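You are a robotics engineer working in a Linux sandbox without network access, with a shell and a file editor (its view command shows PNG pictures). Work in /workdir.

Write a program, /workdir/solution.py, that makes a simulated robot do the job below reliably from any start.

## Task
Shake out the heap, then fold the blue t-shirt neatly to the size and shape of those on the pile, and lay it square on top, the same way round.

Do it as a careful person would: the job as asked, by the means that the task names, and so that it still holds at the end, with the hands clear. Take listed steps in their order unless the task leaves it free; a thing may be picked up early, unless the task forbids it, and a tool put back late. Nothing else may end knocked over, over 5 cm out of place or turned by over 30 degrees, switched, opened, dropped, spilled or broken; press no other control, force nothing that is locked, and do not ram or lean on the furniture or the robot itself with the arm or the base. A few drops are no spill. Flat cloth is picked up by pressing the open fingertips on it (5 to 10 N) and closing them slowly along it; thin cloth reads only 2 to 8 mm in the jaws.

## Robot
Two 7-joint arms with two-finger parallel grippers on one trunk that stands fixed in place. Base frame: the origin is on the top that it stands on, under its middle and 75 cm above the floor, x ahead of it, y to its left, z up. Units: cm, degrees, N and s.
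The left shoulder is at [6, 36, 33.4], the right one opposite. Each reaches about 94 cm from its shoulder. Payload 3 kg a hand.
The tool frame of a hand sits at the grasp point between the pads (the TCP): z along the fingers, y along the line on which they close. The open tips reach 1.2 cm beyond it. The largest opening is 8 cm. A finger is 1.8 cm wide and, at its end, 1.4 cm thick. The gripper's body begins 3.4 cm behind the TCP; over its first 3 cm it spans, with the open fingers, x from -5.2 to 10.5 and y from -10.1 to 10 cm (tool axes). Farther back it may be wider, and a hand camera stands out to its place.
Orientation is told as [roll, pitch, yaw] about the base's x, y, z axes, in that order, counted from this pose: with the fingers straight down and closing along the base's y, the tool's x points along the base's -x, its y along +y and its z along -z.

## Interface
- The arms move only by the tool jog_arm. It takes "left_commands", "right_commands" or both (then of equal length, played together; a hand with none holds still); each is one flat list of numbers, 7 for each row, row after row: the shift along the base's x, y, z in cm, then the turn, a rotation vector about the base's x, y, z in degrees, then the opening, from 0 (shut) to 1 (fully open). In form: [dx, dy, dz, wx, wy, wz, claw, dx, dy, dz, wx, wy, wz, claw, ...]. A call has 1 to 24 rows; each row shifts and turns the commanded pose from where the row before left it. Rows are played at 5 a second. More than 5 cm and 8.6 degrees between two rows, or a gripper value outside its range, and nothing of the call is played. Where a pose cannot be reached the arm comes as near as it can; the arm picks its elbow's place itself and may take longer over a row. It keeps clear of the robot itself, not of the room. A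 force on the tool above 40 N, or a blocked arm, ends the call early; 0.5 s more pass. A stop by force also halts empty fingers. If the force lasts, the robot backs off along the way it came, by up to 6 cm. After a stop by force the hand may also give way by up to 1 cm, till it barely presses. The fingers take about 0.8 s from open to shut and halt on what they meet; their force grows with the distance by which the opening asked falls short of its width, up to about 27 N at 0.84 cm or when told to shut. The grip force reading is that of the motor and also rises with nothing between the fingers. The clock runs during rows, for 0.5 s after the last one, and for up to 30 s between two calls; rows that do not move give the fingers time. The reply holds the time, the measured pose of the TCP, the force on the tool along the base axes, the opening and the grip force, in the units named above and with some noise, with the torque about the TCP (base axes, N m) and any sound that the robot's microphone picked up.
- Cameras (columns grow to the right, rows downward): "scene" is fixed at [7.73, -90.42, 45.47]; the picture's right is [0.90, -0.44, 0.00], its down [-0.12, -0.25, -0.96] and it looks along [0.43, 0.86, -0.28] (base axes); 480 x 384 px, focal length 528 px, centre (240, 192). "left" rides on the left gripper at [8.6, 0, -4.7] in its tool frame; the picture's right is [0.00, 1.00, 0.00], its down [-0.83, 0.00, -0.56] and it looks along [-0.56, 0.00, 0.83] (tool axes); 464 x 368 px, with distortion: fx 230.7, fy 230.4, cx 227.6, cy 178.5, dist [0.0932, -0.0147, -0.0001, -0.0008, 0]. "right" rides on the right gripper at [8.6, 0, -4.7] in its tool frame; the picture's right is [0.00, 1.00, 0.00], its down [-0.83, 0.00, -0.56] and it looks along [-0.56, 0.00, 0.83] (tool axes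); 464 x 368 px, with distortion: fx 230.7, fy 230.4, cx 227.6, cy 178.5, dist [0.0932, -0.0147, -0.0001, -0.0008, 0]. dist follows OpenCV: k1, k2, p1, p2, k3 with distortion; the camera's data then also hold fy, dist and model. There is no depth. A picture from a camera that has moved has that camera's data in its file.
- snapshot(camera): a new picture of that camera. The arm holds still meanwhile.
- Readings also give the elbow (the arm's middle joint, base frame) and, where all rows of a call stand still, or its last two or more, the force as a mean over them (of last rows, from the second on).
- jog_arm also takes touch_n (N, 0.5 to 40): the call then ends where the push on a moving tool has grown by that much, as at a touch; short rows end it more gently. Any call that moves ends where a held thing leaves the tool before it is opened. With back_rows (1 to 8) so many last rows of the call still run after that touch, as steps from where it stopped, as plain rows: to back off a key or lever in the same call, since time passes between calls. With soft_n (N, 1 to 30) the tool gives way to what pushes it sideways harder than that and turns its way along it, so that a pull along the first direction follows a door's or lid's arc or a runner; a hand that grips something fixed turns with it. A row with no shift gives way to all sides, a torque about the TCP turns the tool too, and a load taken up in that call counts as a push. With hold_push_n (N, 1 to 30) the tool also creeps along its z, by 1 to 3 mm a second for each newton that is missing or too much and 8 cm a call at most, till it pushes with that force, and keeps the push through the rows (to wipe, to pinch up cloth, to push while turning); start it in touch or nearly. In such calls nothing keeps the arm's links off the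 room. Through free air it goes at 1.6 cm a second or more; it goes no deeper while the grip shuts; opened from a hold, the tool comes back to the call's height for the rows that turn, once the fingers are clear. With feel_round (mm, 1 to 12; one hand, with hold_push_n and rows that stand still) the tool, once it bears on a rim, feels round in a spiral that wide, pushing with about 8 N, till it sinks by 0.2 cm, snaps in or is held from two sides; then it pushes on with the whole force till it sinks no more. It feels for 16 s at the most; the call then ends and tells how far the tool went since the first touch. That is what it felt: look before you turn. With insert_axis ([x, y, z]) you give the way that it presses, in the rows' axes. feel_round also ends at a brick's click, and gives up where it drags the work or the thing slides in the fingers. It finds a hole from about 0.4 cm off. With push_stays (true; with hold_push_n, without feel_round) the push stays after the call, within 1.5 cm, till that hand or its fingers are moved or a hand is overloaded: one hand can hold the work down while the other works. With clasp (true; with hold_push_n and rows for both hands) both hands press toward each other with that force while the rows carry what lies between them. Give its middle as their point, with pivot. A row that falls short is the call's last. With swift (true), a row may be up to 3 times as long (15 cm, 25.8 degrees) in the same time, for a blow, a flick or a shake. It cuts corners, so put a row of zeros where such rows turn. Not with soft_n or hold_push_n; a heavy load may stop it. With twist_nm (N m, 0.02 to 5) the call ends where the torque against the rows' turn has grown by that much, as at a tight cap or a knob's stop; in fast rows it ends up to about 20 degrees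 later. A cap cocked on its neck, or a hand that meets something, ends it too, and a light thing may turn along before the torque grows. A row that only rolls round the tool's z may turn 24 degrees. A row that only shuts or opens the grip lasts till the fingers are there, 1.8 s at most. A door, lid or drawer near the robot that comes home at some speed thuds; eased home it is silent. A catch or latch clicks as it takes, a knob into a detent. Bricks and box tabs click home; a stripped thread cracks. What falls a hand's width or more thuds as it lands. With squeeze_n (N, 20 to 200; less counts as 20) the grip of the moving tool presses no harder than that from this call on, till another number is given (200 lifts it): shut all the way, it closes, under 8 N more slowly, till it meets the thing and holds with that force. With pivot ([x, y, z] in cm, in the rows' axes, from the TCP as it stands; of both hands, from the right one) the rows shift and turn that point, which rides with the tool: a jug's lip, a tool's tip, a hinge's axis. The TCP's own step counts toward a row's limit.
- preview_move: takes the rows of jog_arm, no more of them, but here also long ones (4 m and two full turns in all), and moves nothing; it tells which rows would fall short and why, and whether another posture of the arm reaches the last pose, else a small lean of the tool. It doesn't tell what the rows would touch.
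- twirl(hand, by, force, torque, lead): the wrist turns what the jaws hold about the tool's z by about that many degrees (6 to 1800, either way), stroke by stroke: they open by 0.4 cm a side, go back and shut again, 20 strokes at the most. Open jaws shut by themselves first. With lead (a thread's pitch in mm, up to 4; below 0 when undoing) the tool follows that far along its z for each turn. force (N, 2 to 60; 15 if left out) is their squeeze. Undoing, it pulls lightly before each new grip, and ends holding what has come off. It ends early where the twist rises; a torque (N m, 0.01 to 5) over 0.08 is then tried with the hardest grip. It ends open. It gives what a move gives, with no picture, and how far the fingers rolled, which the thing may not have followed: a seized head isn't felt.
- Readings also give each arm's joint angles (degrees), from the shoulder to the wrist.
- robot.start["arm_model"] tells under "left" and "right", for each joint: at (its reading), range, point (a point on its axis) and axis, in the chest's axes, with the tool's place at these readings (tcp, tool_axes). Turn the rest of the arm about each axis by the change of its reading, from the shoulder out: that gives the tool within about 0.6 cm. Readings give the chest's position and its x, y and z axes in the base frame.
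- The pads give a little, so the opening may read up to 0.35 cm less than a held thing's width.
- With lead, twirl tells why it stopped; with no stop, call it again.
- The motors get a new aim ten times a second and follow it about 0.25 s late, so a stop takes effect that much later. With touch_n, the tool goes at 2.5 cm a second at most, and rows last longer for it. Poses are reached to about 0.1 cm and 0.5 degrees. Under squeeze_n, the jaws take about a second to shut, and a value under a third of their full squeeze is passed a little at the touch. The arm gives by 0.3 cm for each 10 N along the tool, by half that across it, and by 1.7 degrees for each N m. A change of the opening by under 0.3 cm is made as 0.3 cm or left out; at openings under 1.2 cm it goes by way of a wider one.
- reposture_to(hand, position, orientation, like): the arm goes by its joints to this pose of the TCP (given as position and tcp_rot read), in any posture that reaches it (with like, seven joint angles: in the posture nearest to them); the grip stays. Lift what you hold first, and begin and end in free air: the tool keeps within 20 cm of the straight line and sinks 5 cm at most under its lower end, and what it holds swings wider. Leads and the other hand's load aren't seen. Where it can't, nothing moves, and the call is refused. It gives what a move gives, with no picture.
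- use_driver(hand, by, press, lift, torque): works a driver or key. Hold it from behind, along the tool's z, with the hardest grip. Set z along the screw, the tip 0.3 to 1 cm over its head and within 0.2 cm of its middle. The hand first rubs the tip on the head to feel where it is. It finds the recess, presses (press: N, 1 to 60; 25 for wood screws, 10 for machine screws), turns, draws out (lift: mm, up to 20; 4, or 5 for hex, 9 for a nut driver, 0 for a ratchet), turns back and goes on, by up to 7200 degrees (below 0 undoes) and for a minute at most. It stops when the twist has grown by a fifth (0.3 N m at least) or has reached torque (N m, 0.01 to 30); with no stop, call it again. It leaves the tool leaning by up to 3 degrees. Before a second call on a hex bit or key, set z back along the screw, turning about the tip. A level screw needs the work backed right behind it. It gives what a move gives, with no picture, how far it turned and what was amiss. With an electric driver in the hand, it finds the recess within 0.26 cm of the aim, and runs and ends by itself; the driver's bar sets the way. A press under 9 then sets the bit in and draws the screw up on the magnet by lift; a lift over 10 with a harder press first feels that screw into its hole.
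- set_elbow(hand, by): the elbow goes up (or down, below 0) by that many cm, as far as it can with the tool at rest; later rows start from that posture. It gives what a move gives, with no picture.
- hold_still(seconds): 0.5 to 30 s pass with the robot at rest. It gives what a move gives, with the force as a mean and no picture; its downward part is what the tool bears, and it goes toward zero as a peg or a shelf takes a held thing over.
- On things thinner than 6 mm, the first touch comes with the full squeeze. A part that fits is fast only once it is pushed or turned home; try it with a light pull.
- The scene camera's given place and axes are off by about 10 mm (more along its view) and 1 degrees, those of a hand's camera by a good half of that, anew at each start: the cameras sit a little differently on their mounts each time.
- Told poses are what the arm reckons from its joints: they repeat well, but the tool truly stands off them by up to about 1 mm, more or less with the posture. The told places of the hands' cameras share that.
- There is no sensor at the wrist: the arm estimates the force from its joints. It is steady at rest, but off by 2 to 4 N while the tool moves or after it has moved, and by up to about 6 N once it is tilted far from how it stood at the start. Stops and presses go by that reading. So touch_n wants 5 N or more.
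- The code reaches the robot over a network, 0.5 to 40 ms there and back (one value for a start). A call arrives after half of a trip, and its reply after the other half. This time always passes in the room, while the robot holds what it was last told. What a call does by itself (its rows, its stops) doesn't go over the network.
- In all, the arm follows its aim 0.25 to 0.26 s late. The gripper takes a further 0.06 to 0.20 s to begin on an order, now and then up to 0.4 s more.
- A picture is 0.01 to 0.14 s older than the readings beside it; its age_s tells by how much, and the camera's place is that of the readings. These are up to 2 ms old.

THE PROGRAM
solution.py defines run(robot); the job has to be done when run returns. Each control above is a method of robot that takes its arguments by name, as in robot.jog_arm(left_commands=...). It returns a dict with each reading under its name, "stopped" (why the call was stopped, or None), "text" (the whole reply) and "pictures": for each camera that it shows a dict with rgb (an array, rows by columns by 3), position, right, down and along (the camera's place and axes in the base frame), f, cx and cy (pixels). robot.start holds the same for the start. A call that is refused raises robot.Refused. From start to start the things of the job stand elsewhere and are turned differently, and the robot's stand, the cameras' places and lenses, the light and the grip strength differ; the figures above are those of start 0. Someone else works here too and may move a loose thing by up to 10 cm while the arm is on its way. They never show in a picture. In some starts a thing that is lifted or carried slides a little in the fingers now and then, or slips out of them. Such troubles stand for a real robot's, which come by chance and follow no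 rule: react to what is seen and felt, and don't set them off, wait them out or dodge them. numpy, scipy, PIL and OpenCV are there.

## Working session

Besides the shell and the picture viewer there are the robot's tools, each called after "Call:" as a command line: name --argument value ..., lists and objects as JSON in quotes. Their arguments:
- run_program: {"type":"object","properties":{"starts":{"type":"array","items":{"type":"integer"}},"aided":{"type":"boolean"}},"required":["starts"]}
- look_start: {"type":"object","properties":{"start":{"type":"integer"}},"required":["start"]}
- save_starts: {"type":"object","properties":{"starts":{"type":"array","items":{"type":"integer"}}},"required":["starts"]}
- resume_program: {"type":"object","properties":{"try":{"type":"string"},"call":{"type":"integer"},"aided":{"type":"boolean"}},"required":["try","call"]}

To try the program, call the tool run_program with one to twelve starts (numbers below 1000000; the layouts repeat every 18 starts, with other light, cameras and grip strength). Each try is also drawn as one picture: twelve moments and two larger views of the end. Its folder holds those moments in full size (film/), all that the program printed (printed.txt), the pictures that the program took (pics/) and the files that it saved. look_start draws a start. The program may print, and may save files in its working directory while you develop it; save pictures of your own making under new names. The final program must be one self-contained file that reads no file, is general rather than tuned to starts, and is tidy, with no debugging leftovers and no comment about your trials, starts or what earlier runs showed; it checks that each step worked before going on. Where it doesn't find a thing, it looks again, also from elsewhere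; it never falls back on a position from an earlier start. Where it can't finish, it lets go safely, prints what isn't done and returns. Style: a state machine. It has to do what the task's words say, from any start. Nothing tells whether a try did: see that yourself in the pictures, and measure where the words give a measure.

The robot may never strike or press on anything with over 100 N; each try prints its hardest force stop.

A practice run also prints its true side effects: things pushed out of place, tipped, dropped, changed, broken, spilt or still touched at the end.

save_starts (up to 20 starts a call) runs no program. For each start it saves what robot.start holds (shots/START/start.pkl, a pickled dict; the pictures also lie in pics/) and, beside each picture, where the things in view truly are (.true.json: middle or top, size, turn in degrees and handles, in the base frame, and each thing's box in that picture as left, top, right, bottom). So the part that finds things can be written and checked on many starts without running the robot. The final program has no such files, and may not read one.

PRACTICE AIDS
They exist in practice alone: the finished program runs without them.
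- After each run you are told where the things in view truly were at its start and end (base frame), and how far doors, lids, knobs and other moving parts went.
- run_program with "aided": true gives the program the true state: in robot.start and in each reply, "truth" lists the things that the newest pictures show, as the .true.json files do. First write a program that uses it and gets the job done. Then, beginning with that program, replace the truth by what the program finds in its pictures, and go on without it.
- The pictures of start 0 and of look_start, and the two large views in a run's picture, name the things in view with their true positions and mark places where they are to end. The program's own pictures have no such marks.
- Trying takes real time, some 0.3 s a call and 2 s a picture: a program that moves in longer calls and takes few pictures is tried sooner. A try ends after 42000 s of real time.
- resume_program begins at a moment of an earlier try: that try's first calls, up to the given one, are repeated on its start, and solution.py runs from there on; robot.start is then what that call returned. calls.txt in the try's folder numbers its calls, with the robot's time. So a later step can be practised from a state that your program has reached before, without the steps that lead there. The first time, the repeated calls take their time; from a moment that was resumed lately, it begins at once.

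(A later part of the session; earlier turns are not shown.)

View /workdir/view/a.png

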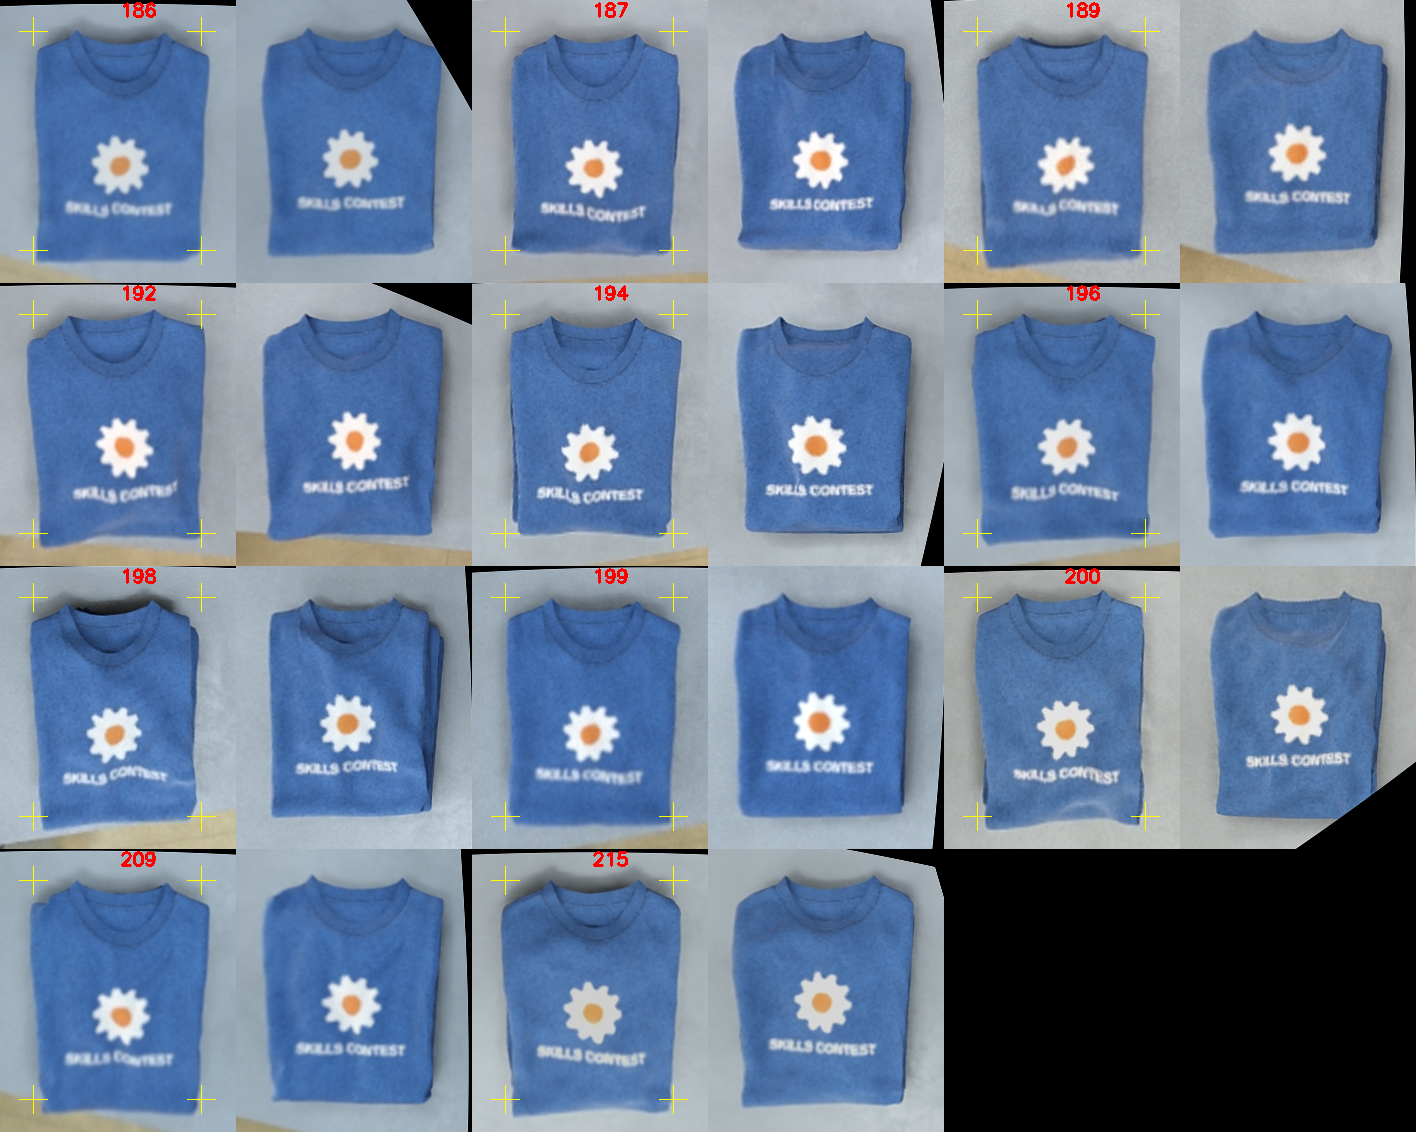

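```bash
cd /workdir; wc -l s/*.py; cat s/1_arms.py
```

```text
   367 s/1_arms.py
   333 s/2_vision.py
   136 s/3_pile.py
   546 s/4_job.py
  1382 s/core.py
  1464 s/coredev.py
    82 s/dev.py
    20 s/exp.py
    11 s/spy.py
    22 s/t1.py
     4 s/t2.py
     8 s/t3.py
     9 s/t4.py
  4384 total
"""Shake out a heaped t-shirt, fold it like those on the pile and lay it square on top.

The job is a state machine (class Job). The shirt is shaken out, spread by two corners until its
hem lies free, and laid face up by the hem. Its sides and then its lower half are folded under.
Both hands are needed to move the folded shirt, so the pile is slid to where both reach it, the
shirt is drawn onto it and patted down, and the pile is slid back to its place. The left hand's
camera checks every step, and what it shows decides the next one.

Units are cm, degrees and N. Points and directions in the table's plane are complex numbers x + iy.
"""
import contextlib
import itertools
import math
import re
from collections import Counter, namedtuple

import cv2
import numpy as np
from scipy import ndimage, optimize
from scipy.spatial.transform import Rotation

# The robot
HANDS = ("left", "right")
OTHER = {"left": "right", "right": "left"}
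SIDE = {"left": 1, "right": -1}
SHOULDER = {"left": 6 + 36j, "right": 6 - 36j}
SHOULDER_Z = 33.4
HAND_LENGTH = 20.7             # from the wrist to the grasp point
WRIST_OFFSET = 8.8             # from the wrist to the tool's axis
WRIST_SPAN = (26.0, 69.5)      # how near to its shoulder and how far from it a wrist may be
FINGERTIP = 1.2                # beyond the grasp point
WIDE = 8.0                     # the largest opening
REST = {"left": 35 + 52j, "right": 39 - 45j}

# The shirt
SHIRT_LENGTH = 67.5            # from the collar's tips to the hem
HEM_WIDTH = 48.0
COLLAR_WIDTH = 14.7
EMBLEM_DROP = 21.7             # from the collar's tips to the middle of the emblem
PILE_HEIGHT = 3.9
FOLDED_HEIGHT = 2.6
ROUNDING = 1.4 + 1.6j          # what the rounded edges of a folded shirt add to the size of its top

# How far inward and how high a fold's line is lifted, so that what lies beyond it comes under
HEM_LIFT = (22, 14)
SLEEVE_LIFT = (23, 17)
BOTTOM_LIFT = (33, 26)         # the hem stays on the table, which keeps the side folds shut
FOLD_BULGE = 0.75              # how far a side's fold ends up beyond the line that was held
TAPER = 2.2                    # how much more of each side goes under at the hem than at the shoulder
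SKEW = 0.005                   # the slant of the last fold, against the cloth's bias
OVERSWING = 0.35               # the share of a slanting draw's angle by which the shirt swings past it

# Where both arms can work together
WORK_AREA = (10 - 48j, 10 + 35j, 48 + 35j, 62 + 31j, 86 + 30j, 86 - 48j)
SPREAD_Y = -5.0


class Trouble(Exception):
    """A step went wrong; letting go and looking again may mend it."""


class GiveUp(Exception):
    """The job cannot be finished."""


# ---------------------------------------------------------------------------------- geometry

def unit(vector):
    return vector / np.maximum(np.abs(vector), 1e-9)


def heading(vector):
    return np.degrees(np.angle(vector))


def toward(degrees):
    return np.exp(1j * np.radians(degrees))


def wrap(degrees, period=360.0):
    return (degrees + period / 2) % period - period / 2


def azimuth(hand, spot):
    return heading(spot - SHOULDER[hand])


def overreach(hand, spot, z, lean):
    """By how much the wrist would be too near or too far, with the fingers leaning so."""
    tilt = np.radians(np.abs(lean))
    level, upright = unit(lean) * np.sin(tilt), -np.cos(tilt)
    out = spot - SHOULDER[hand] - HAND_LENGTH * level
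    up = z - SHOULDER_Z - HAND_LENGTH * upright
    along = np.real(out * np.conj(level)) + up * upright
    across = np.sqrt(np.maximum(np.abs(out) ** 2 + up ** 2 - along ** 2, 0))
    span = np.hypot(along, across - WRIST_OFFSET)
    return np.maximum(0, np.maximum(WRIST_SPAN[0] - span, span - WRIST_SPAN[1]))


def least_lean(hand, spot, z, floor=0.0):
    """The smallest lean that reaches the spot and keeps the gripper's body above the floor."""
    limit = int(min(90, 20 + 5 * max(0, z - floor - 2)))
    leans = unit(spot - SHOULDER[hand]) * np.array(sorted(range(-min(limit, 40), limit + 1), key=abs))
    return leans[np.argmin(overreach(hand, spot, z, leans))]


def reaches(hand, spot):
    return overreach(hand, spot, 2, least_lean(hand, spot, 2)) < 1.2


def pose(hand, spot, z, yaw, opening, lean=None):
    """A hand's pose: x, y, z, yaw, the fingers' lean toward x and y, and the opening."""
    lean = least_lean(hand, spot, z) if lean is None else complex(lean)
    return np.array([spot.real, spot.imag, z, yaw, lean.real, lean.imag, opening])


def raised(hand_pose, by):
    return hand_pose + [0, 0, by, 0, 0, 0, 0]


def jaw_yaw(hand, spot, crease):
    """The easier of the two yaws at which the jaws close across this direction."""
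    easiest = azimuth(hand, spot) - 20 * SIDE[hand]
    return easiest + wrap(heading(crease) - easiest, 180)


def attitude(hand_pose):
    _, _, _, yaw, lean_x, lean_y, _ = hand_pose
    return (Rotation.from_rotvec([lean_y, -lean_x, 0], degrees=True)
            * Rotation.from_euler("z", yaw, degrees=True))


def share_out(first, second, preferred=bool):
    """Which hand takes which of two spots, or None where they cannot be held together."""
    ways = [{"left": left, "right": right}
            for left, right in sorted([(first, second), (second, first)], key=lambda pair: -pair[0].imag)
            if left.imag - right.imag > -11 and abs(left - right) > 20
            and reaches("left", left) and reaches("right", right)]
    return max(ways, key=preferred, default=None)


# -------------------------------------------------------------------------------------- arms

class Arms:
    """Moves both hands through poses and handles cloth with them."""

    def __init__(self, robot):
        self.robot = robot
        self.table_z = 0.0
        self.at = {}
        for hand in HANDS:
            spot = complex(*robot.start[hand + "_position"][:2])
            yaw = azimuth(hand, spot) + SIDE[hand] * robot.start[hand + "_joint angles"][6]
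            self.at[hand] = pose(hand, spot, 0, yaw, robot.start[hand + "_opening"])
        self.read(robot.start)

    def read(self, reply):
        self.reply = reply
        for hand, now in self.at.items():
            turn = Rotation.from_euler("xyz", reply[hand + "_tcp_rot"], degrees=True)
            x, y, z = turn.apply([0, 0, -1])
            lean = unit(complex(x, y)) * math.degrees(math.acos(np.clip(-z, -1, 1)))
            upright = Rotation.from_rotvec([-lean.imag, lean.real, 0], degrees=True) * turn
            yaw = now[3] + wrap(upright.as_rotvec(degrees=True)[2] - now[3])
            self.at[hand] = np.array([*reply[hand + "_position"], yaw, lean.real, lean.imag, now[6]])

    def spot(self, hand):
        return complex(*self.at[hand][:2])

    def height(self, hand):
        return self.at[hand][2] - self.table_z

    def holds(self, hand):
        return self.at[hand][6] == 0 and self.reply[hand + "_opening"] > 0.1

    def line(self):
        """The middle, heading and length of the line from the right hand to the left one."""
        left, right = self.spot("left"), self.spot("right")
        return (left + right) / 2, 90 + wrap(heading(left - right) - 90), abs(left - right)

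    def shifted(self, hand, by=0j, up=0.0, opening=None):
        goal = self.at[hand] + [by.real, by.imag, up, 0, 0, 0, 0]
        if opening is not None:
            goal[6] = opening
        return goal

    def jog(self, tracks, **options):
        """Makes one call of one pose a row for each hand; returns how many rows were played."""
        commands = {}
        for hand, track in tracks.items():
            rows = commands[hand + "_commands"] = []
            for now, goal in zip([self.at[hand], *track], track):
                shift = goal[:3] - now[:3]
                turn = (attitude(goal) * attitude(now).inv()).as_rotvec(degrees=True)
                size = max(np.linalg.norm(shift) / 4.99, np.linalg.norm(turn) / 8.59)
                if size > 1:
                    commands["swift"] = True
                rows += (np.append(shift, turn) / max(1, size / 3)).tolist()
                rows.append(float(np.clip(goal[6] / WIDE, 0, 1)))
        try:
            reply = self.robot.jog_arm(**commands, **options)
        except self.robot.Refused as refusal:
            raise Trouble(f"a move was refused: {refusal}") from refusal
        fell_short = re.search(r"as far as the arm can: rows? (\d+)", reply["text"])
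        played = int(fell_short[1]) if fell_short else len(track)
        self.at.update({hand: track[played - 1] for hand, track in tracks.items()})
        self.read(reply)
        if reply["stopped"] and "touch_n" not in options:
            raise Trouble(reply["stopped"])
        return played

    def play(self, tracks, **options):
        """Plays one pose a row for each hand, going on after near misses; returns the hands that fell short."""
        done = 0
        while done < len(next(iter(tracks.values()))):
            done += self.jog({hand: track[done:done + 24] for hand, track in tracks.items()}, **options)
            if any(np.linalg.norm((self.at[hand] - track[done - 1])[:3]) > 6 for hand, track in tracks.items()):
                break
        return [hand for hand, track in tracks.items()
                if np.linalg.norm((self.at[hand] - track[-1])[:3]) > 2
                or np.linalg.norm((self.at[hand] - track[-1])[3:6]) > 12]

    def move(self, *legs, **options):
        """Goes straight from leg to leg. A leg gives poses by hand, and a step or a number of rows."""
        tracks = {hand: [self.at[hand]] for hand in HANDS if any(hand in leg for leg in legs)}
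        for leg in legs:
            ways = {hand: leg.get(hand, track[-1]) - track[-1] for hand, track in tracks.items()}
            rows = math.ceil(max(leg.get("rows", 1),
                                 *(np.linalg.norm(way[:3]) / leg.get("step", 12) for way in ways.values()),
                                 *(np.linalg.norm(way[3:6]) / 20 for way in ways.values())))
            for hand, track in tracks.items():
                track += [track[-1] + ways[hand] * (row + 1) / rows for row in range(rows)]
        return self.play({hand: track[1:] for hand, track in tracks.items()}, **options)

    def travel(self, **goals):
        """Takes empty hands through free air, by another posture where the straight way fails."""
        low = {hand: self.shifted(hand, up=14 - self.height(hand)) for hand in goals if self.height(hand) < 12}
        short = self.move(low, goals) if low else self.move(goals)
        for hand, goal in goals.items():
            _, raise_angle, roll = self.reply[hand + "_joint angles"][:3]
            twisted = abs(roll) > 70 or goal[2] > 30 and abs(roll * math.sin(math.radians(raise_angle))) > 22
            if hand in short or twisted:
                self.reposture(hand, goal, needed=hand in short)

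    def reposture(self, hand, goal, needed):
        facing = azimuth(hand, complex(*goal[:2]))
        elbow_up = [-SIDE[hand] * facing, 10, 0, 110, 0, 60, SIDE[hand] * (goal[3] - facing)]
        try:
            reply = self.robot.reposture_to(hand=hand, position=goal[:3].tolist(),
                                            orientation=attitude(goal).as_euler("xyz", degrees=True).tolist(),
                                            like=[float(angle) for angle in elbow_up])
        except self.robot.Refused as refusal:
            if needed:
                raise Trouble(f"the {hand} hand cannot get there: {refusal}") from refusal
        else:
            self.at[hand] = goal
            self.read(reply)

    def rest(self, hand):
        return pose(hand, REST[hand], 40, -20 * SIDE[hand], WIDE)

    def touches(self, leg, force):
        """Goes along a leg until a hand meets something; tells whether one did."""
        self.move(leg, touch_n=force)
        return bool(self.reply["stopped"])

    def feel_table(self, spot):
        self.travel(left=pose("left", spot, 12, 0, WIDE))
        self.move({"left": pose("left", spot, 2.8, 0, WIDE), "step": 2.5})
        if not self.touches({"left": self.shifted("left", up=-4), "step": 0.2}, 6):
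            raise Trouble("the table was not felt")
        self.table_z = self.at["left"][2] - FINGERTIP

    def pinch(self, grips, opening=4.0, thickness=0.8):
        """Presses the open fingertips on the cloth and closes them. grips: (spot, yaw) by hand.

        A hand that has to lean is turned so that both its fingertips still meet the table together.
        """
        down = {}
        for hand, (spot, yaw) in grips.items():
            lean, facing = least_lean(hand, spot, 2), azimuth(hand, spot)
            turn = np.clip(yaw - facing, -160, 160)
            if abs(turn) < 140 and abs(lean * math.sin(math.radians(turn))) > 4:
                turn = math.copysign(math.degrees(math.asin(4 / abs(lean))), turn)
            z = self.table_z + FINGERTIP + thickness + 0.02 * abs(lean)
            down[hand] = pose(hand, spot, z, facing + turn, opening, lean)
        self.travel(**{hand: raised(down[hand], 10) if hand in grips else self.rest(hand) for hand in HANDS})
        self.move({**{hand: raised(goal, 4) for hand, goal in down.items()}, "step": 4.5}, {**down, "step": 1.05})
        closing = [{hand: self.shifted(hand, opening=width) for hand in grips} for width in (0.7 * opening, 1.5, 0)]
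        try:
            self.move({**{hand: self.shifted(hand) for hand in grips}, "rows": 2 + 3 * thickness}, *closing,
                      hold_push_n=7)
        except Trouble:
            self.move({hand: self.shifted(hand, up=0.3, opening=0) for hand in grips}, {"rows": 3})
        self.check_hold(grips)

    def pinch_pair(self, spots, **how):
        """Pinches two spots so that both creases lie along the line between them."""
        course = 90 + wrap(heading(spots["left"] - spots["right"]) - 90)
        self.pinch({"left": (spots["left"], course - 180), "right": (spots["right"], course)}, **how)

    def check_hold(self, hands):
        for hand in hands:
            if not self.holds(hand):
                raise Trouble(f"the {hand} hand holds no cloth")

    def sweep(self, ways, floor=0.0):
        """Takes held cloth through one (spot, height, yaw) a row, leaning the hands as they need."""
        tracks = {}
        for hand, way in ways.items():
            lean = complex(*self.at[hand][4:6])
            tracks[hand] = []
            for spot, height, yaw in way:
                z = self.table_z + height
                change = least_lean(hand, spot, z, self.table_z + floor) - lean
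                lean += unit(change) * min(abs(change), 16)
                tracks[hand].append(pose(hand, spot, z, yaw, 0, lean))
        if any(np.linalg.norm((self.at[hand] - tracks[hand][-1])[:3]) > 8 for hand in self.play(tracks)):
            raise Trouble("the cloth cannot be taken that way")
        self.check_hold(ways)

    def lead(self, stops, steps):
        """Leads each holding hand straight through its (spot, height) stops, at one step a leg."""
        ways = {hand: [(self.spot(hand), self.height(hand), self.at[hand][3])] for hand in stops}
        for leg, step in enumerate(steps):
            moves = {hand: (stops[hand][leg][0] - way[-1][0], stops[hand][leg][1] - way[-1][1])
                     for hand, way in ways.items()}
            rows = max(1, *(math.ceil(math.hypot(abs(by), up) / step) for by, up in moves.values()))
            for hand, (by, up) in moves.items():
                spot, height, yaw = ways[hand][-1]
                ways[hand] += [(spot + by * part, height + up * part, yaw)
                               for part in np.arange(1, rows + 1) / rows]
        self.sweep({hand: way[1:] for hand, way in ways.items()})

    def carry(self, *stops, floor=0.0):
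        """Carries the line between both hands through (middle, heading, length, height, step) stops."""
        now = np.array([*self.line(), (self.height("left") + self.height("right")) / 2])
        twist = {hand: self.at[hand][3] - now[1].real for hand in HANDS}
        ways = {hand: [] for hand in HANDS}
        for *goal, step in stops:
            change = np.abs(goal - now)
            farthest = math.hypot(change[0], change[3]) + (change[2] + math.radians(change[1]) * goal[2]) / 2
            for middle, *rest in np.linspace(now, goal, max(1, math.ceil(farthest / step)) + 1)[1:]:
                course, length, height = np.real(rest)
                for hand in HANDS:
                    ways[hand].append((middle + SIDE[hand] * toward(course) * length / 2, height, course + twist[hand]))
            now = np.array(goal)
        self.sweep(ways, floor)

    def tension(self):
        pull = np.subtract(self.reply["right_force"], self.reply["left_force"]) / 2
        return (complex(*pull[:2]) / toward(self.line()[1])).real

    def tauten(self, longest):
        """Parts the hands until the cloth between them pulls; returns a length just short of that."""
        while self.tension() < 3 and self.line()[2] < longest:
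            apart = toward(self.line()[1]) * (1.3 if self.tension() < 1.5 else 0.7)
            if self.move({hand: self.shifted(hand, SIDE[hand] * apart) for hand in HANDS}):
                break
            longest -= 0.1
        return self.line()[2] - 1 - min(self.tension(), 15) / 6

    def release(self, opening=3.5):
        shut = [hand for hand in HANDS if self.at[hand][6] < 1]
        if shut:
            self.move({hand: self.shifted(hand, opening=opening) for hand in shut},
                      {**{hand: self.shifted(hand, up=6, opening=opening) for hand in shut}, "step": 3})
```

```bash
cd /workdir; cat s/2_vision.py
```

```text
# ------------------------------------------------------------------------------------ seeing

CELL = 0.3
GRID = np.arange(0, 118, CELL)[:, None] + 1j * np.arange(-80, 100, CELL)
FINGER_ROW = 235               # the fingers show below this row of a hand's picture

Place = namedtuple("Place", "spot angle")
Camera = namedtuple("Camera", "mount grey")


def project(picture, mount, spots, z):
    """Columns and rows of points; mount corrects the camera's told place and axes."""
    axes = np.array([picture["right"], picture["down"], picture["along"]])
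    world = np.stack(np.broadcast_arrays(np.real(spots), np.imag(spots), z), axis=-1) - picture["position"]
    local = (world @ axes.T - mount[:3]) @ Rotation.from_rotvec(mount[3:], degrees=True).as_matrix()
    x, y = (local[..., k] / np.maximum(local[..., 2], 1e-3) for k in (0, 1))
    k1, k2, p1, p2, k3 = picture.get("dist", np.zeros(5))
    r2 = np.minimum(x * x + y * y, 3)
    bulge = 1 + r2 * (k1 + r2 * (k2 + r2 * k3))
    return (picture["cx"] + picture["f"] * (x * bulge + 2 * p1 * x * y + p2 * (r2 + 2 * x * x)),
            picture["cy"] + picture.get("fy", picture["f"]) * (y * bulge + 2 * p2 * x * y + p1 * (r2 + 2 * y * y)))


def tints(rgb):
    """Log blue over red, log blue over green and log brightness."""
    red, green, blue = np.moveaxis(np.log(cv2.GaussianBlur(rgb.astype(np.float32), (0, 0), 0.6) + 6), -1, 0)
    return np.stack([blue - red, blue - green, green], axis=-1)


def table_tint(picture):
    """The tint of the grey table in a picture of the work area, which tells the camera's colour cast."""
    column, row = project(picture, np.zeros(6), np.arange(50, 85)[:, None] + 1j * np.arange(-25, 35), 0)
    tint = cv2.remap(tints(picture["rgb"]), column.astype(np.float32), row.astype(np.float32), cv2.INTER_NEAREST,
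                     borderMode=cv2.BORDER_REPLICATE)
    return np.median(tint[tint[..., 0] < np.percentile(tint[..., 0], 25) + 0.2], axis=0)


def cells(spots):
    """The grid's (column, row) of each spot."""
    index = (np.asarray(spots) - GRID[0, 0]) / CELL
    return np.round(np.stack([index.imag, index.real], axis=-1)).astype(np.int32)


def sample(layer, spots):
    column, row = np.moveaxis(cells(spots), -1, 0)
    return layer[np.clip(row, 0, GRID.shape[0] - 1), np.clip(column, 0, GRID.shape[1] - 1)]


def polygon(corners):
    return cv2.fillPoly(np.zeros(GRID.shape, np.uint8), [cells(corners)], 1) > 0


def hull(spots):
    return cv2.fillConvexPoly(np.zeros(GRID.shape, np.uint8), cv2.convexHull(cells(spots)), 1) > 0


def clearance(mask):
    """How far each cell is from the mask."""
    return cv2.distanceTransform((~mask).astype(np.uint8), cv2.DIST_L2, 5) * CELL


def blobs(mask, least_area):
    """The mask's connected parts, the largest first."""
    labels, _ = ndimage.label(ndimage.binary_opening(mask))
    areas = np.bincount(labels.ravel())[1:] * CELL ** 2
    return [labels == k + 1 for k in np.argsort(-areas) if areas[k] > least_area]


def rectangle(place, size, margin=0.0):
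    """The corners of a rectangle whose size is length + i width."""
    half = size / 2 + margin * (1 + 1j)
    return place.spot + toward(place.angle) * np.array([half, -half.conjugate(), -half, half.conjugate()])


def turned(place, by):
    return Place(place.spot, place.angle + by)


def relative(place, frame):
    return Place((place.spot - frame.spot) / toward(frame.angle), place.angle - frame.angle)


class Plan:
    """What some pictures show of a level plane, drawn from straight above."""

    def __init__(self, pictures, camera, z):
        tint = np.zeros(GRID.shape + (3,), np.float32)
        self.seen = np.zeros(GRID.shape, bool)
        for picture in pictures:
            column, row = (part.astype(np.float32) for part in project(picture, camera.mount, GRID, z))
            fresh = (column > 0) & (column < picture["rgb"].shape[1] - 1) & (row > 0) & (row < FINGER_ROW) & ~self.seen
            tint[fresh] = cv2.remap(tints(picture["rgb"]), column, row, cv2.INTER_LINEAR)[fresh] - camera.grey
            self.seen |= fresh
        self.blueness, over_green, brightness = np.moveaxis(tint, -1, 0)
        self.cloth = ndimage.binary_fill_holes((self.blueness > 0.23) & (over_green > 0.1))
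        self.grey = self.seen & (np.abs(self.blueness) < 0.14) & (np.abs(over_green) < 0.08) & (brightness > -0.5)

    def prints(self):
        """Each shirt print in view: the emblem's orange middle and the way from it to the lettering."""
        inside = clearance(~self.cloth) > 1
        lines = np.outer(np.arange(5.5, 9.1, 0.5), toward(np.arange(0, 360, 4))).reshape(-1, 1)
        found = []
        for blob in blobs(inside & (self.blueness < -0.4), 5):
            emblem = GRID[blob].mean()
            ring = inside & (np.abs(np.abs(GRID - emblem) - 9.5) < 3.3)
            letters = GRID[ring & (self.blueness < 0.7 * np.median(self.blueness[ring]))] - emblem
            off_line = np.abs((letters / unit(lines)).real - np.abs(lines))
            best = np.count_nonzero(off_line < 1.2, axis=1).argmax()
            letters = letters[off_line[best] < 2]
            if len(letters) * CELL ** 2 >= 10:
                across = 1j * np.sqrt(np.mean((letters - letters.mean()) ** 2))
                found.append(Place(emblem, heading(across * (letters.mean() / across).real)))
        return found

    def print_near(self, spot, within):
        near = [found for found in self.prints() if abs(found.spot - spot) < within]
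        return min(near, key=lambda found: abs(found.spot - spot), default=None)


def fit_mount(pictures, grey, emblem, z):
    """The correction of the camera's mount under which all pictures agree on where the emblem is."""
    level = np.zeros(6)
    sightings = []
    for picture in pictures:
        found = Plan([picture], Camera(level, grey), z).print_near(emblem, 6)
        if found:
            sightings.append((picture, project(picture, level, found.spot, z)))

    def misfit(guess):
        spot = emblem + complex(*guess[6:8])
        pixels = [np.subtract(project(picture, guess[:6], spot, z + guess[8]), seen) for picture, seen in sightings]
        return np.concatenate([*np.divide(pixels, 0.5), guess[:6] / 0.5, guess[8:] / 0.2])

    if len(sightings) >= 4:
        fit = optimize.least_squares(misfit, np.zeros(9))
        if np.abs(fit.fun).max() < 6:
            return fit.x[:6]
    raise Trouble("the pictures of the pile do not agree")


class Shirt:
    """The shirt's silhouette as it lies."""

    def __init__(self, mask, plan):
        self.mask = mask
        self.spots = GRID[mask]
        self.area = len(self.spots) * CELL ** 2
        contour = max(cv2.findContours(mask.astype(np.uint8), cv2.RETR_EXTERNAL, cv2.CHAIN_APPROX_NONE)[0], key=len)
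        self.corners = GRID[tuple(cv2.approxPolyDP(contour, 1 / CELL, True)[:, 0, ::-1].T)]
        self.print = next((found for found in plan.prints() if sample(mask, found.spot)), None)
        self.face_up = np.count_nonzero((clearance(~mask) > 6) & (plan.blueness < 0.15)) * CELL ** 2 > 8

    def ends(self):
        return max(itertools.combinations(self.corners, 2), key=lambda pair: abs(pair[0] - pair[1]))

    def length(self):
        return abs(np.subtract(*self.ends()))

    def tip(self, direction):
        return self.corners[np.argmax((self.corners / direction).real)]

    def inward(self, corner):
        return unit(self.spots[np.abs(self.spots - corner) < 8].mean() - corner)

    def angle(self, corner, radius):
        """How wide the cloth opens from a corner, within this radius."""
        return math.degrees(np.count_nonzero(np.abs(self.spots - corner) < radius) * CELL ** 2 / (radius ** 2 / 2))

    def grip(self, corner, misses=0):
        """Where to pinch a corner: the farther in, the more pointed it is."""
        return corner + (np.interp(self.angle(corner, 14), (45, 70), (4.2, 2.6)) + 1.5 * misses) * self.inward(corner)

    def across(self, down):
        """The leftmost and the rightmost spot, this far beyond the end that is next to the robot."""
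        row = self.spots[np.abs(self.spots.real - self.spots.real.min() - down) < 1]
        return row[np.argmax(row.imag)], row[np.argmin(row.imag)]

    def upright(self):
        """Whether it lies at full length with a broad end, the shoulders, toward the robot."""
        return np.ptp(self.spots.real) > 58 and abs(np.subtract(*self.across(10))) > 40

    def hangs_facing(self, grips):
        """Whether the front would face the robot, were the shirt held up by these grips."""
        return self.face_up == (((self.spots.mean() - grips["right"]) / (grips["left"] - grips["right"])).imag > 0)

    def cover(self, origin, axis, along, across):
        """The share of a rectangle, given in axes from the origin, that the shirt covers."""
        local = np.arange(*along)[:, None] + 1j * np.arange(*across)
        return sample(self.mask, origin + axis * local).mean()

    def edges(self, shortest, longest):
        """The straight edges as (start, direction, length), with the shirt to their left."""
        for start, end in itertools.permutations(self.corners, 2):
            axis, length = unit(end - start), abs(end - start)
            if (shortest < length < longest and self.cover(start, axis, (5, length - 5), (2.5, 4)) > 0.93
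                    and self.cover(start, axis, (-3, length + 3), (-7, -3)) < 0.03):
                yield start, axis, length

    def free_hem(self):
        """Two grips at the corners of a hem that lies free between straight sides."""
        def fit(edge):
            start, axis, width = edge
            beside = max(self.cover(start, axis, ends, (0, 16)) for ends in ((-9, -4), (width + 4, width + 9)))
            askew = self.print and abs(wrap(heading(-1j * axis) - self.print.angle)) > 30
            body = self.cover(start, axis, (2, width - 2), (2, 18))
            return body - beside - abs(width - HEM_WIDTH) / 100 - bool(askew)

        grips = []
        for start, axis, width in sorted((edge for edge in self.edges(37, 53) if fit(edge) > 0.85), key=fit)[::-1]:
            local = np.linspace(0.15, 0.85, 25)[:, None] * width + 1j * np.arange(-5, 5, 0.1)
            edge = local[np.arange(25), sample(self.mask, start + axis * local).argmax(axis=1)]
            axis *= unit(1 + 1j * np.polyfit(edge.real, edge.imag, 1)[0])
            near = (self.spots - start) / axis
            near = near[near.imag < 10]
            first, second = (near[np.argmin(near.imag + side * near.real)] for side in (1, -1))
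            level = 1j * (max(first.imag, second.imag) + 2)
            grips.append((start + axis * (first.real + 1.7 + level), start + axis * (second.real - 1.7 + level)))
        return grips

    def hem_toward(self, angle):
        """Two grips at the corners that lie farthest this way, if they are about a hem's width apart."""
        corners = [self.tip(toward(angle + side * 35)) for side in (1, -1)]
        edge = (corners[0] - corners[1]) / toward(angle)
        return [tuple(map(self.grip, corners))] if 33 < abs(edge) < 53 and abs(edge.real) < 22 else []

    def held_corners(self):
        """The two corners by which it was spread, the more pointed one first."""
        return sorted((self.tip(toward(angle)) for angle in (125, -125)), key=lambda corner: self.angle(corner, 22))

    def hanging_hem(self):
        """Two grips at a pointed corner that was held and at the lone corner that hung next to it."""
        pointed, blunt = self.held_corners()
        lone = self.tip(1 + 0.7 * unit(pointed - blunt))
        shallow = abs(pointed - blunt) > 62 and np.ptp(self.spots.real) < 40.5
        found = shallow and self.angle(lone, 10) < 112 and abs(lone - pointed) < HEM_WIDTH
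        return [(self.grip(pointed), self.grip(lone))] if found else []

    def sleeves(self):
        """The sleeve that hung lowest and the one that was held, after a spread from hem to sleeve.

        Where the hanging sleeve's tip shares its place with the hem, its shoulder stands in for it.
        """
        pointed, blunt = self.held_corners()
        along = unit(blunt - pointed)
        lowest, shared = self.tip(1 - 0.25 * along), self.tip(1 - 0.7 * along)
        column = self.spots[np.abs(self.spots.imag - (shared + 15 * along).imag) < 1]
        if abs(blunt - pointed) > 68 and np.ptp(self.spots.real) < 37 and np.any(column.real > shared.real - 5):
            return column[np.argmax(column.real)], blunt
        return lowest, max(pointed, blunt, key=lambda corner: abs(corner - lowest))


class Front:
    """A silhouette with its print up, measured down from the collar's tips and across to the left."""

    DOWN = np.arange(-6, 76, CELL)
    ACROSS = np.arange(-42, 42, CELL)

    def __init__(self, mask, shirt_print):
        self.mask = mask
        self.print = shirt_print
        self.axis = toward(shirt_print.angle)
        self.neck = shirt_print.spot - EMBLEM_DROP * self.axis
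        local = self.local(GRID[mask])
        self.tips = []
        for side in (1, -1):
            aside = np.abs(side * local.imag - COLLAR_WIDTH / 2)
            collar = local[aside < aside.min() + 3.5]
            depth = collar.real - 0.2 * side * collar.imag
            self.tips.append(self.spot(collar[depth < depth.min() + 0.6].mean() - 0.3))
        self.neck = np.mean(self.tips)
        self.axis = unit(self.axis + unit(shirt_print.spot - self.neck))
        self.length = self.bottom(0)
        self.emblem = self.local(shirt_print.spot)

    def local(self, spot):
        return (spot - self.neck) / self.axis

    def spot(self, local):
        return self.neck + self.axis * local

    def collar_shows(self, leeway):
        width = abs(self.tips[0] - self.tips[1])
        return abs(width - COLLAR_WIDTH) < max(2, leeway) and abs(self.emblem - EMBLEM_DROP) < leeway

    def bottom(self, across):
        """How far down the cloth reaches, about this far to the left of the middle."""
        covered = sample(self.mask, self.spot(self.DOWN[:, None] + 1j * (across + np.arange(-3, 3.1))))
        return np.median(np.where(covered, self.DOWN[:, None], 0).max(axis=0)) + CELL / 2

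    def edge(self, side, start, end):
        """The points of the left (1) or right (-1) edge between two levels, in the front's own axes."""
        down = np.arange(start, end, 0.5)
        covered = sample(self.mask, self.spot(down[:, None] + 1j * self.ACROSS))
        return down + 1j * side * (np.where(covered, side * self.ACROSS, 0).max(axis=1) + CELL / 2)

    def edge_line(self, side, start, end):
        """That edge as a straight line, across by down, and how far the edge strays from it."""
        edge = self.edge(side, start, end)
        line = np.poly1d(np.polyfit(edge.real, edge.imag, 1))
        return line, np.abs(edge.imag - line(edge.real)).max()

    def folded(self, side):
        return np.abs(self.edge(side, 8, 26).imag).max() < 19

    def packet(self):
        """The place and size of a folded shirt, and how far its edges stray from that rectangle."""
        slope = np.mean([self.edge_line(side, 6, self.length - 2)[0][1] for side in (1, -1)])
        upright = unit(1 + 1j * slope)
        left, right = ((self.edge(side, 6, self.length - 2) / upright).imag for side in (1, -1))
        middle = complex(self.length / 2, (np.median(left) + np.median(right)) / 2)
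        stray = max(np.abs(edge - np.median(edge)).max() for edge in (left, right))
        return (Place(self.spot(middle * upright), heading(self.axis * upright)),
                complex(self.length, np.median(left) - np.median(right)), stray)

    def ledge(self):
        """How far the corner of a layer underneath juts out at a side."""
        edges = [side * self.edge(side, 4.5, self.length - 2).imag for side in (1, -1)]
        return max((edge[3:] - edge[:-3]).max() for edge in edges)

    def flaw(self, wanted):
        """How far a folded shirt is from neat, square and the wanted size; 1 is the limit."""
        place, size, stray = self.packet()
        local = (GRID[self.mask] - place.spot) / toward(place.angle)
        collar = (self.neck - place.spot) / toward(place.angle)
        return max(abs(np.ptp(local.real) - wanted.real) / 2.2, abs(np.ptp(local.imag) - wanted.imag) / 2.4,
                   abs(size - wanted) / 2.4, stray / 1.5, self.ledge() / 1.25, abs(collar.imag) / 2)

    def overhang(self, place, size):
        """How far the cloth reaches beyond this rectangle; 1 is the limit."""
        local = (GRID[self.mask] - place.spot) / toward(place.angle)
        return max((np.abs(local.real).max() - size.real / 2) / 2.5, (np.abs(local.imag).max() - size.imag / 2) / 2.2)
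```

```bash
cd /workdir; cat s/3_pile.py
```

```text
# -------------------------------------------------------------------------- sliding the pile

PUSH_LEAN = 22.0               # the fingers lean toward the pile, so that they touch only its foot
PUSH_SLANT = 16.0              # and, shut, this far along its side where that is needed to reach it
PUSH_HEIGHT = 1.6
GYRATION = 240.0               # the square of the radius at which the table's friction acts on the pile
FACINGS = np.array([1, 1j, -1, -1j])
STANCES = [(hand, slant) for slant in (0, PUSH_SLANT, -PUSH_SLANT) for hand in HANDS]


class Push:
    """A push with the fingertips on one side of the pile, which moves it along an arc.

    facing is the push's direction in the pile's axes, offset how far from the side's middle it acts.
    Arrays in their place describe many pushes at once.
    """

    def __init__(self, start, size, facing, length, offset):
        self.start, self.size, self.facing, self.length = start, size, facing, length
        sideways = np.imag(facing) != 0
        most = np.where(sideways, 9, 3)
        self.offset = np.clip(offset, -most, most)
        self.swing = -np.degrees(self.offset * length / GYRATION)
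        self.contact = facing * (1j * self.offset - np.where(sideways, size.imag, size.real) / 2 - FINGERTIP)

    @classmethod
    def aimed(cls, start, size, goal):
        """The single push that ends nearest to the goal."""
        way = (goal.spot - start.spot) / toward(start.angle)
        facing = FACINGS[np.round(heading(way) / 90).astype(int) % 4]
        way = way / facing
        length = np.maximum(np.abs(way), 1)
        trust = length ** 2 / (length ** 2 + 1200)
        swing = trust * 2 * heading(way) + (1 - trust) * (goal.angle - start.angle)
        return cls(start, size, facing, length / np.sinc(swing / 360), -GYRATION * np.radians(swing) / length)

    def pick(self, index):
        spot, angle, *rest = (part[index] for part in
                              np.broadcast_arrays(*self.start, self.facing, self.length, self.offset))
        return Push(Place(spot, angle), self.size, *rest)

    def place(self, part=1.0):
        swing = self.swing * part
        chord = self.facing * self.length * part * np.sinc(swing / 360)
        return Place(self.start.spot + chord * toward(self.start.angle + swing / 2), self.start.angle + swing)

    def fingers(self, part, back=0.0):
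        """Where the fingers are after this part of the push, and which way they push."""
        spot, angle = self.place(part)
        return spot + toward(angle) * (self.contact - back * self.facing), toward(angle) * self.facing

    def stances(self):
        """Which of the STANCES reach along the whole push."""
        stations = self.fingers(0, 3), self.fingers(0.5), self.fingers(1)
        return np.array([sum(overreach(hand, spot, PUSH_HEIGHT, complex(PUSH_LEAN, slant) * facing)
                             for spot, facing in stations) < 0.9 for hand, slant in STANCES])


class Route:
    """Plans the moves that take the pile to a goal, clear of the shirt and on the table."""

    def __init__(self, size, table, shirt, bare):
        self.size, self.bare = size, bare
        self.from_edge = clearance(~table)
        from_shirt = clearance(shirt)
        from_bench = clearance((GRID.real < 50) & (clearance(table) > 2) & (GRID.imag < 66))
        self.free_for_pile = np.minimum(from_shirt, from_bench) > 1.2
        self.free_for_hand = (from_shirt > 12) & (from_bench > 5)

    def fits(self, place):
        axis = toward(place.angle)
        fine = sample(self.from_edge, place.spot) > 10
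        for corner in rectangle(Place(0, 0), self.size):
            fine &= sample(self.free_for_pile, place.spot + axis * corner)
        return fine

    def effort(self, push):
        stances = push.stances()
        fine = stances.any(axis=0)
        for part in (0, 0.33, 0.67, 1):
            fine &= sample(self.free_for_hand, push.fingers(part, 4)[0]) & self.fits(push.place(max(part, 0.15)))
        drift = np.where(stances[:2].any(axis=0), 0.002, 0.03) * push.length ** 2
        return np.where(fine, 10 + 0.15 * push.length + drift + 0.06 * push.offset ** 2, np.inf)

    def fan(self, start):
        facing, length, offset = (part.ravel() for part in
                                  np.meshgrid(FACINGS, np.geomspace(3, 45, 12), np.linspace(-9, 9, 9)))
        on_side = (facing.imag != 0) | (np.abs(offset) < 5)
        return Push(start, self.size, facing[on_side], length[on_side], offset[on_side])

    def finish(self, places, goal, miss):
        """The cost of ending at these places, or after one more push from them; miss is 1 at the limit."""
        def flaw(place):
            return 25 * miss(place) ** 2 + 80 * (miss(place) > 0.8)

        last = Push.aimed(places, self.size, goal)
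        cost = flaw(last.place())
        promising = cost <= max(100, cost.min())
        cost[promising] += self.effort(last.pick(promising))
        return np.minimum(flaw(places), np.where(promising, cost, np.inf))

    def first_move(self, start, goal, miss):
        """A Push, a Place to drag a bare pile to, or None where nothing would help."""
        fan, direct = self.fan(start), Push.aimed(start, self.size, goal)
        drags = np.append(np.outer([3, 6, 10, 15], toward(np.arange(0, 360, 30))), goal.spot - start.spot)
        dragged = Place(start.spot + drags, np.full(len(drags), start.angle))
        may_drag = self.fits(dragged) & [self.bare and reaches("left", spot) for spot in dragged.spot]
        moves = [direct, *map(fan.pick, range(len(fan.length))), *map(Place, *dragged)]
        spots, angles = (np.hstack(parts) for parts in zip(direct.place(), fan.place(), dragged))
        cost = np.hstack([self.effort(direct), self.effort(fan), np.where(may_drag, 20 + 2 * np.abs(drags), np.inf)])
        first = np.arange(len(moves))
        least, best = 25 * miss(start) ** 2 + 80, None
        for _ in range(6):
            spots, angles, first, cost = (part[cost < least] for part in (spots, angles, first, cost))
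            if not len(cost):
                break
            total = cost + self.finish(Place(spots, angles), goal, miss)
            if total.min() < least:
                least, best = total.min(), moves[first[total.argmin()]]
            order = np.argsort(cost + 0.6 * np.abs(spots - goal.spot))
            _, distinct = np.unique(np.round(spots[order] / 3) + 1000 * np.round(angles[order] / 8), return_index=True)
            beam = order[np.sort(distinct)[:300], None]
            onward = self.fan(Place(spots[beam], angles[beam]))
            spots, angles, first, cost = np.broadcast_arrays(*onward.place(), first[beam],
                                                             cost[beam] + self.effort(onward))
        return best


def off_by(goal, along, across, turn):
    """A measure of how far places are from the goal, which is 1 at these leeways."""
    def miss(place):
        way = (place.spot - goal.spot) / toward(goal.angle)
        return np.sqrt((way.real / along) ** 2 + (way.imag / across) ** 2 + ((place.angle - goal.angle) / turn) ** 2)
    return miss
```

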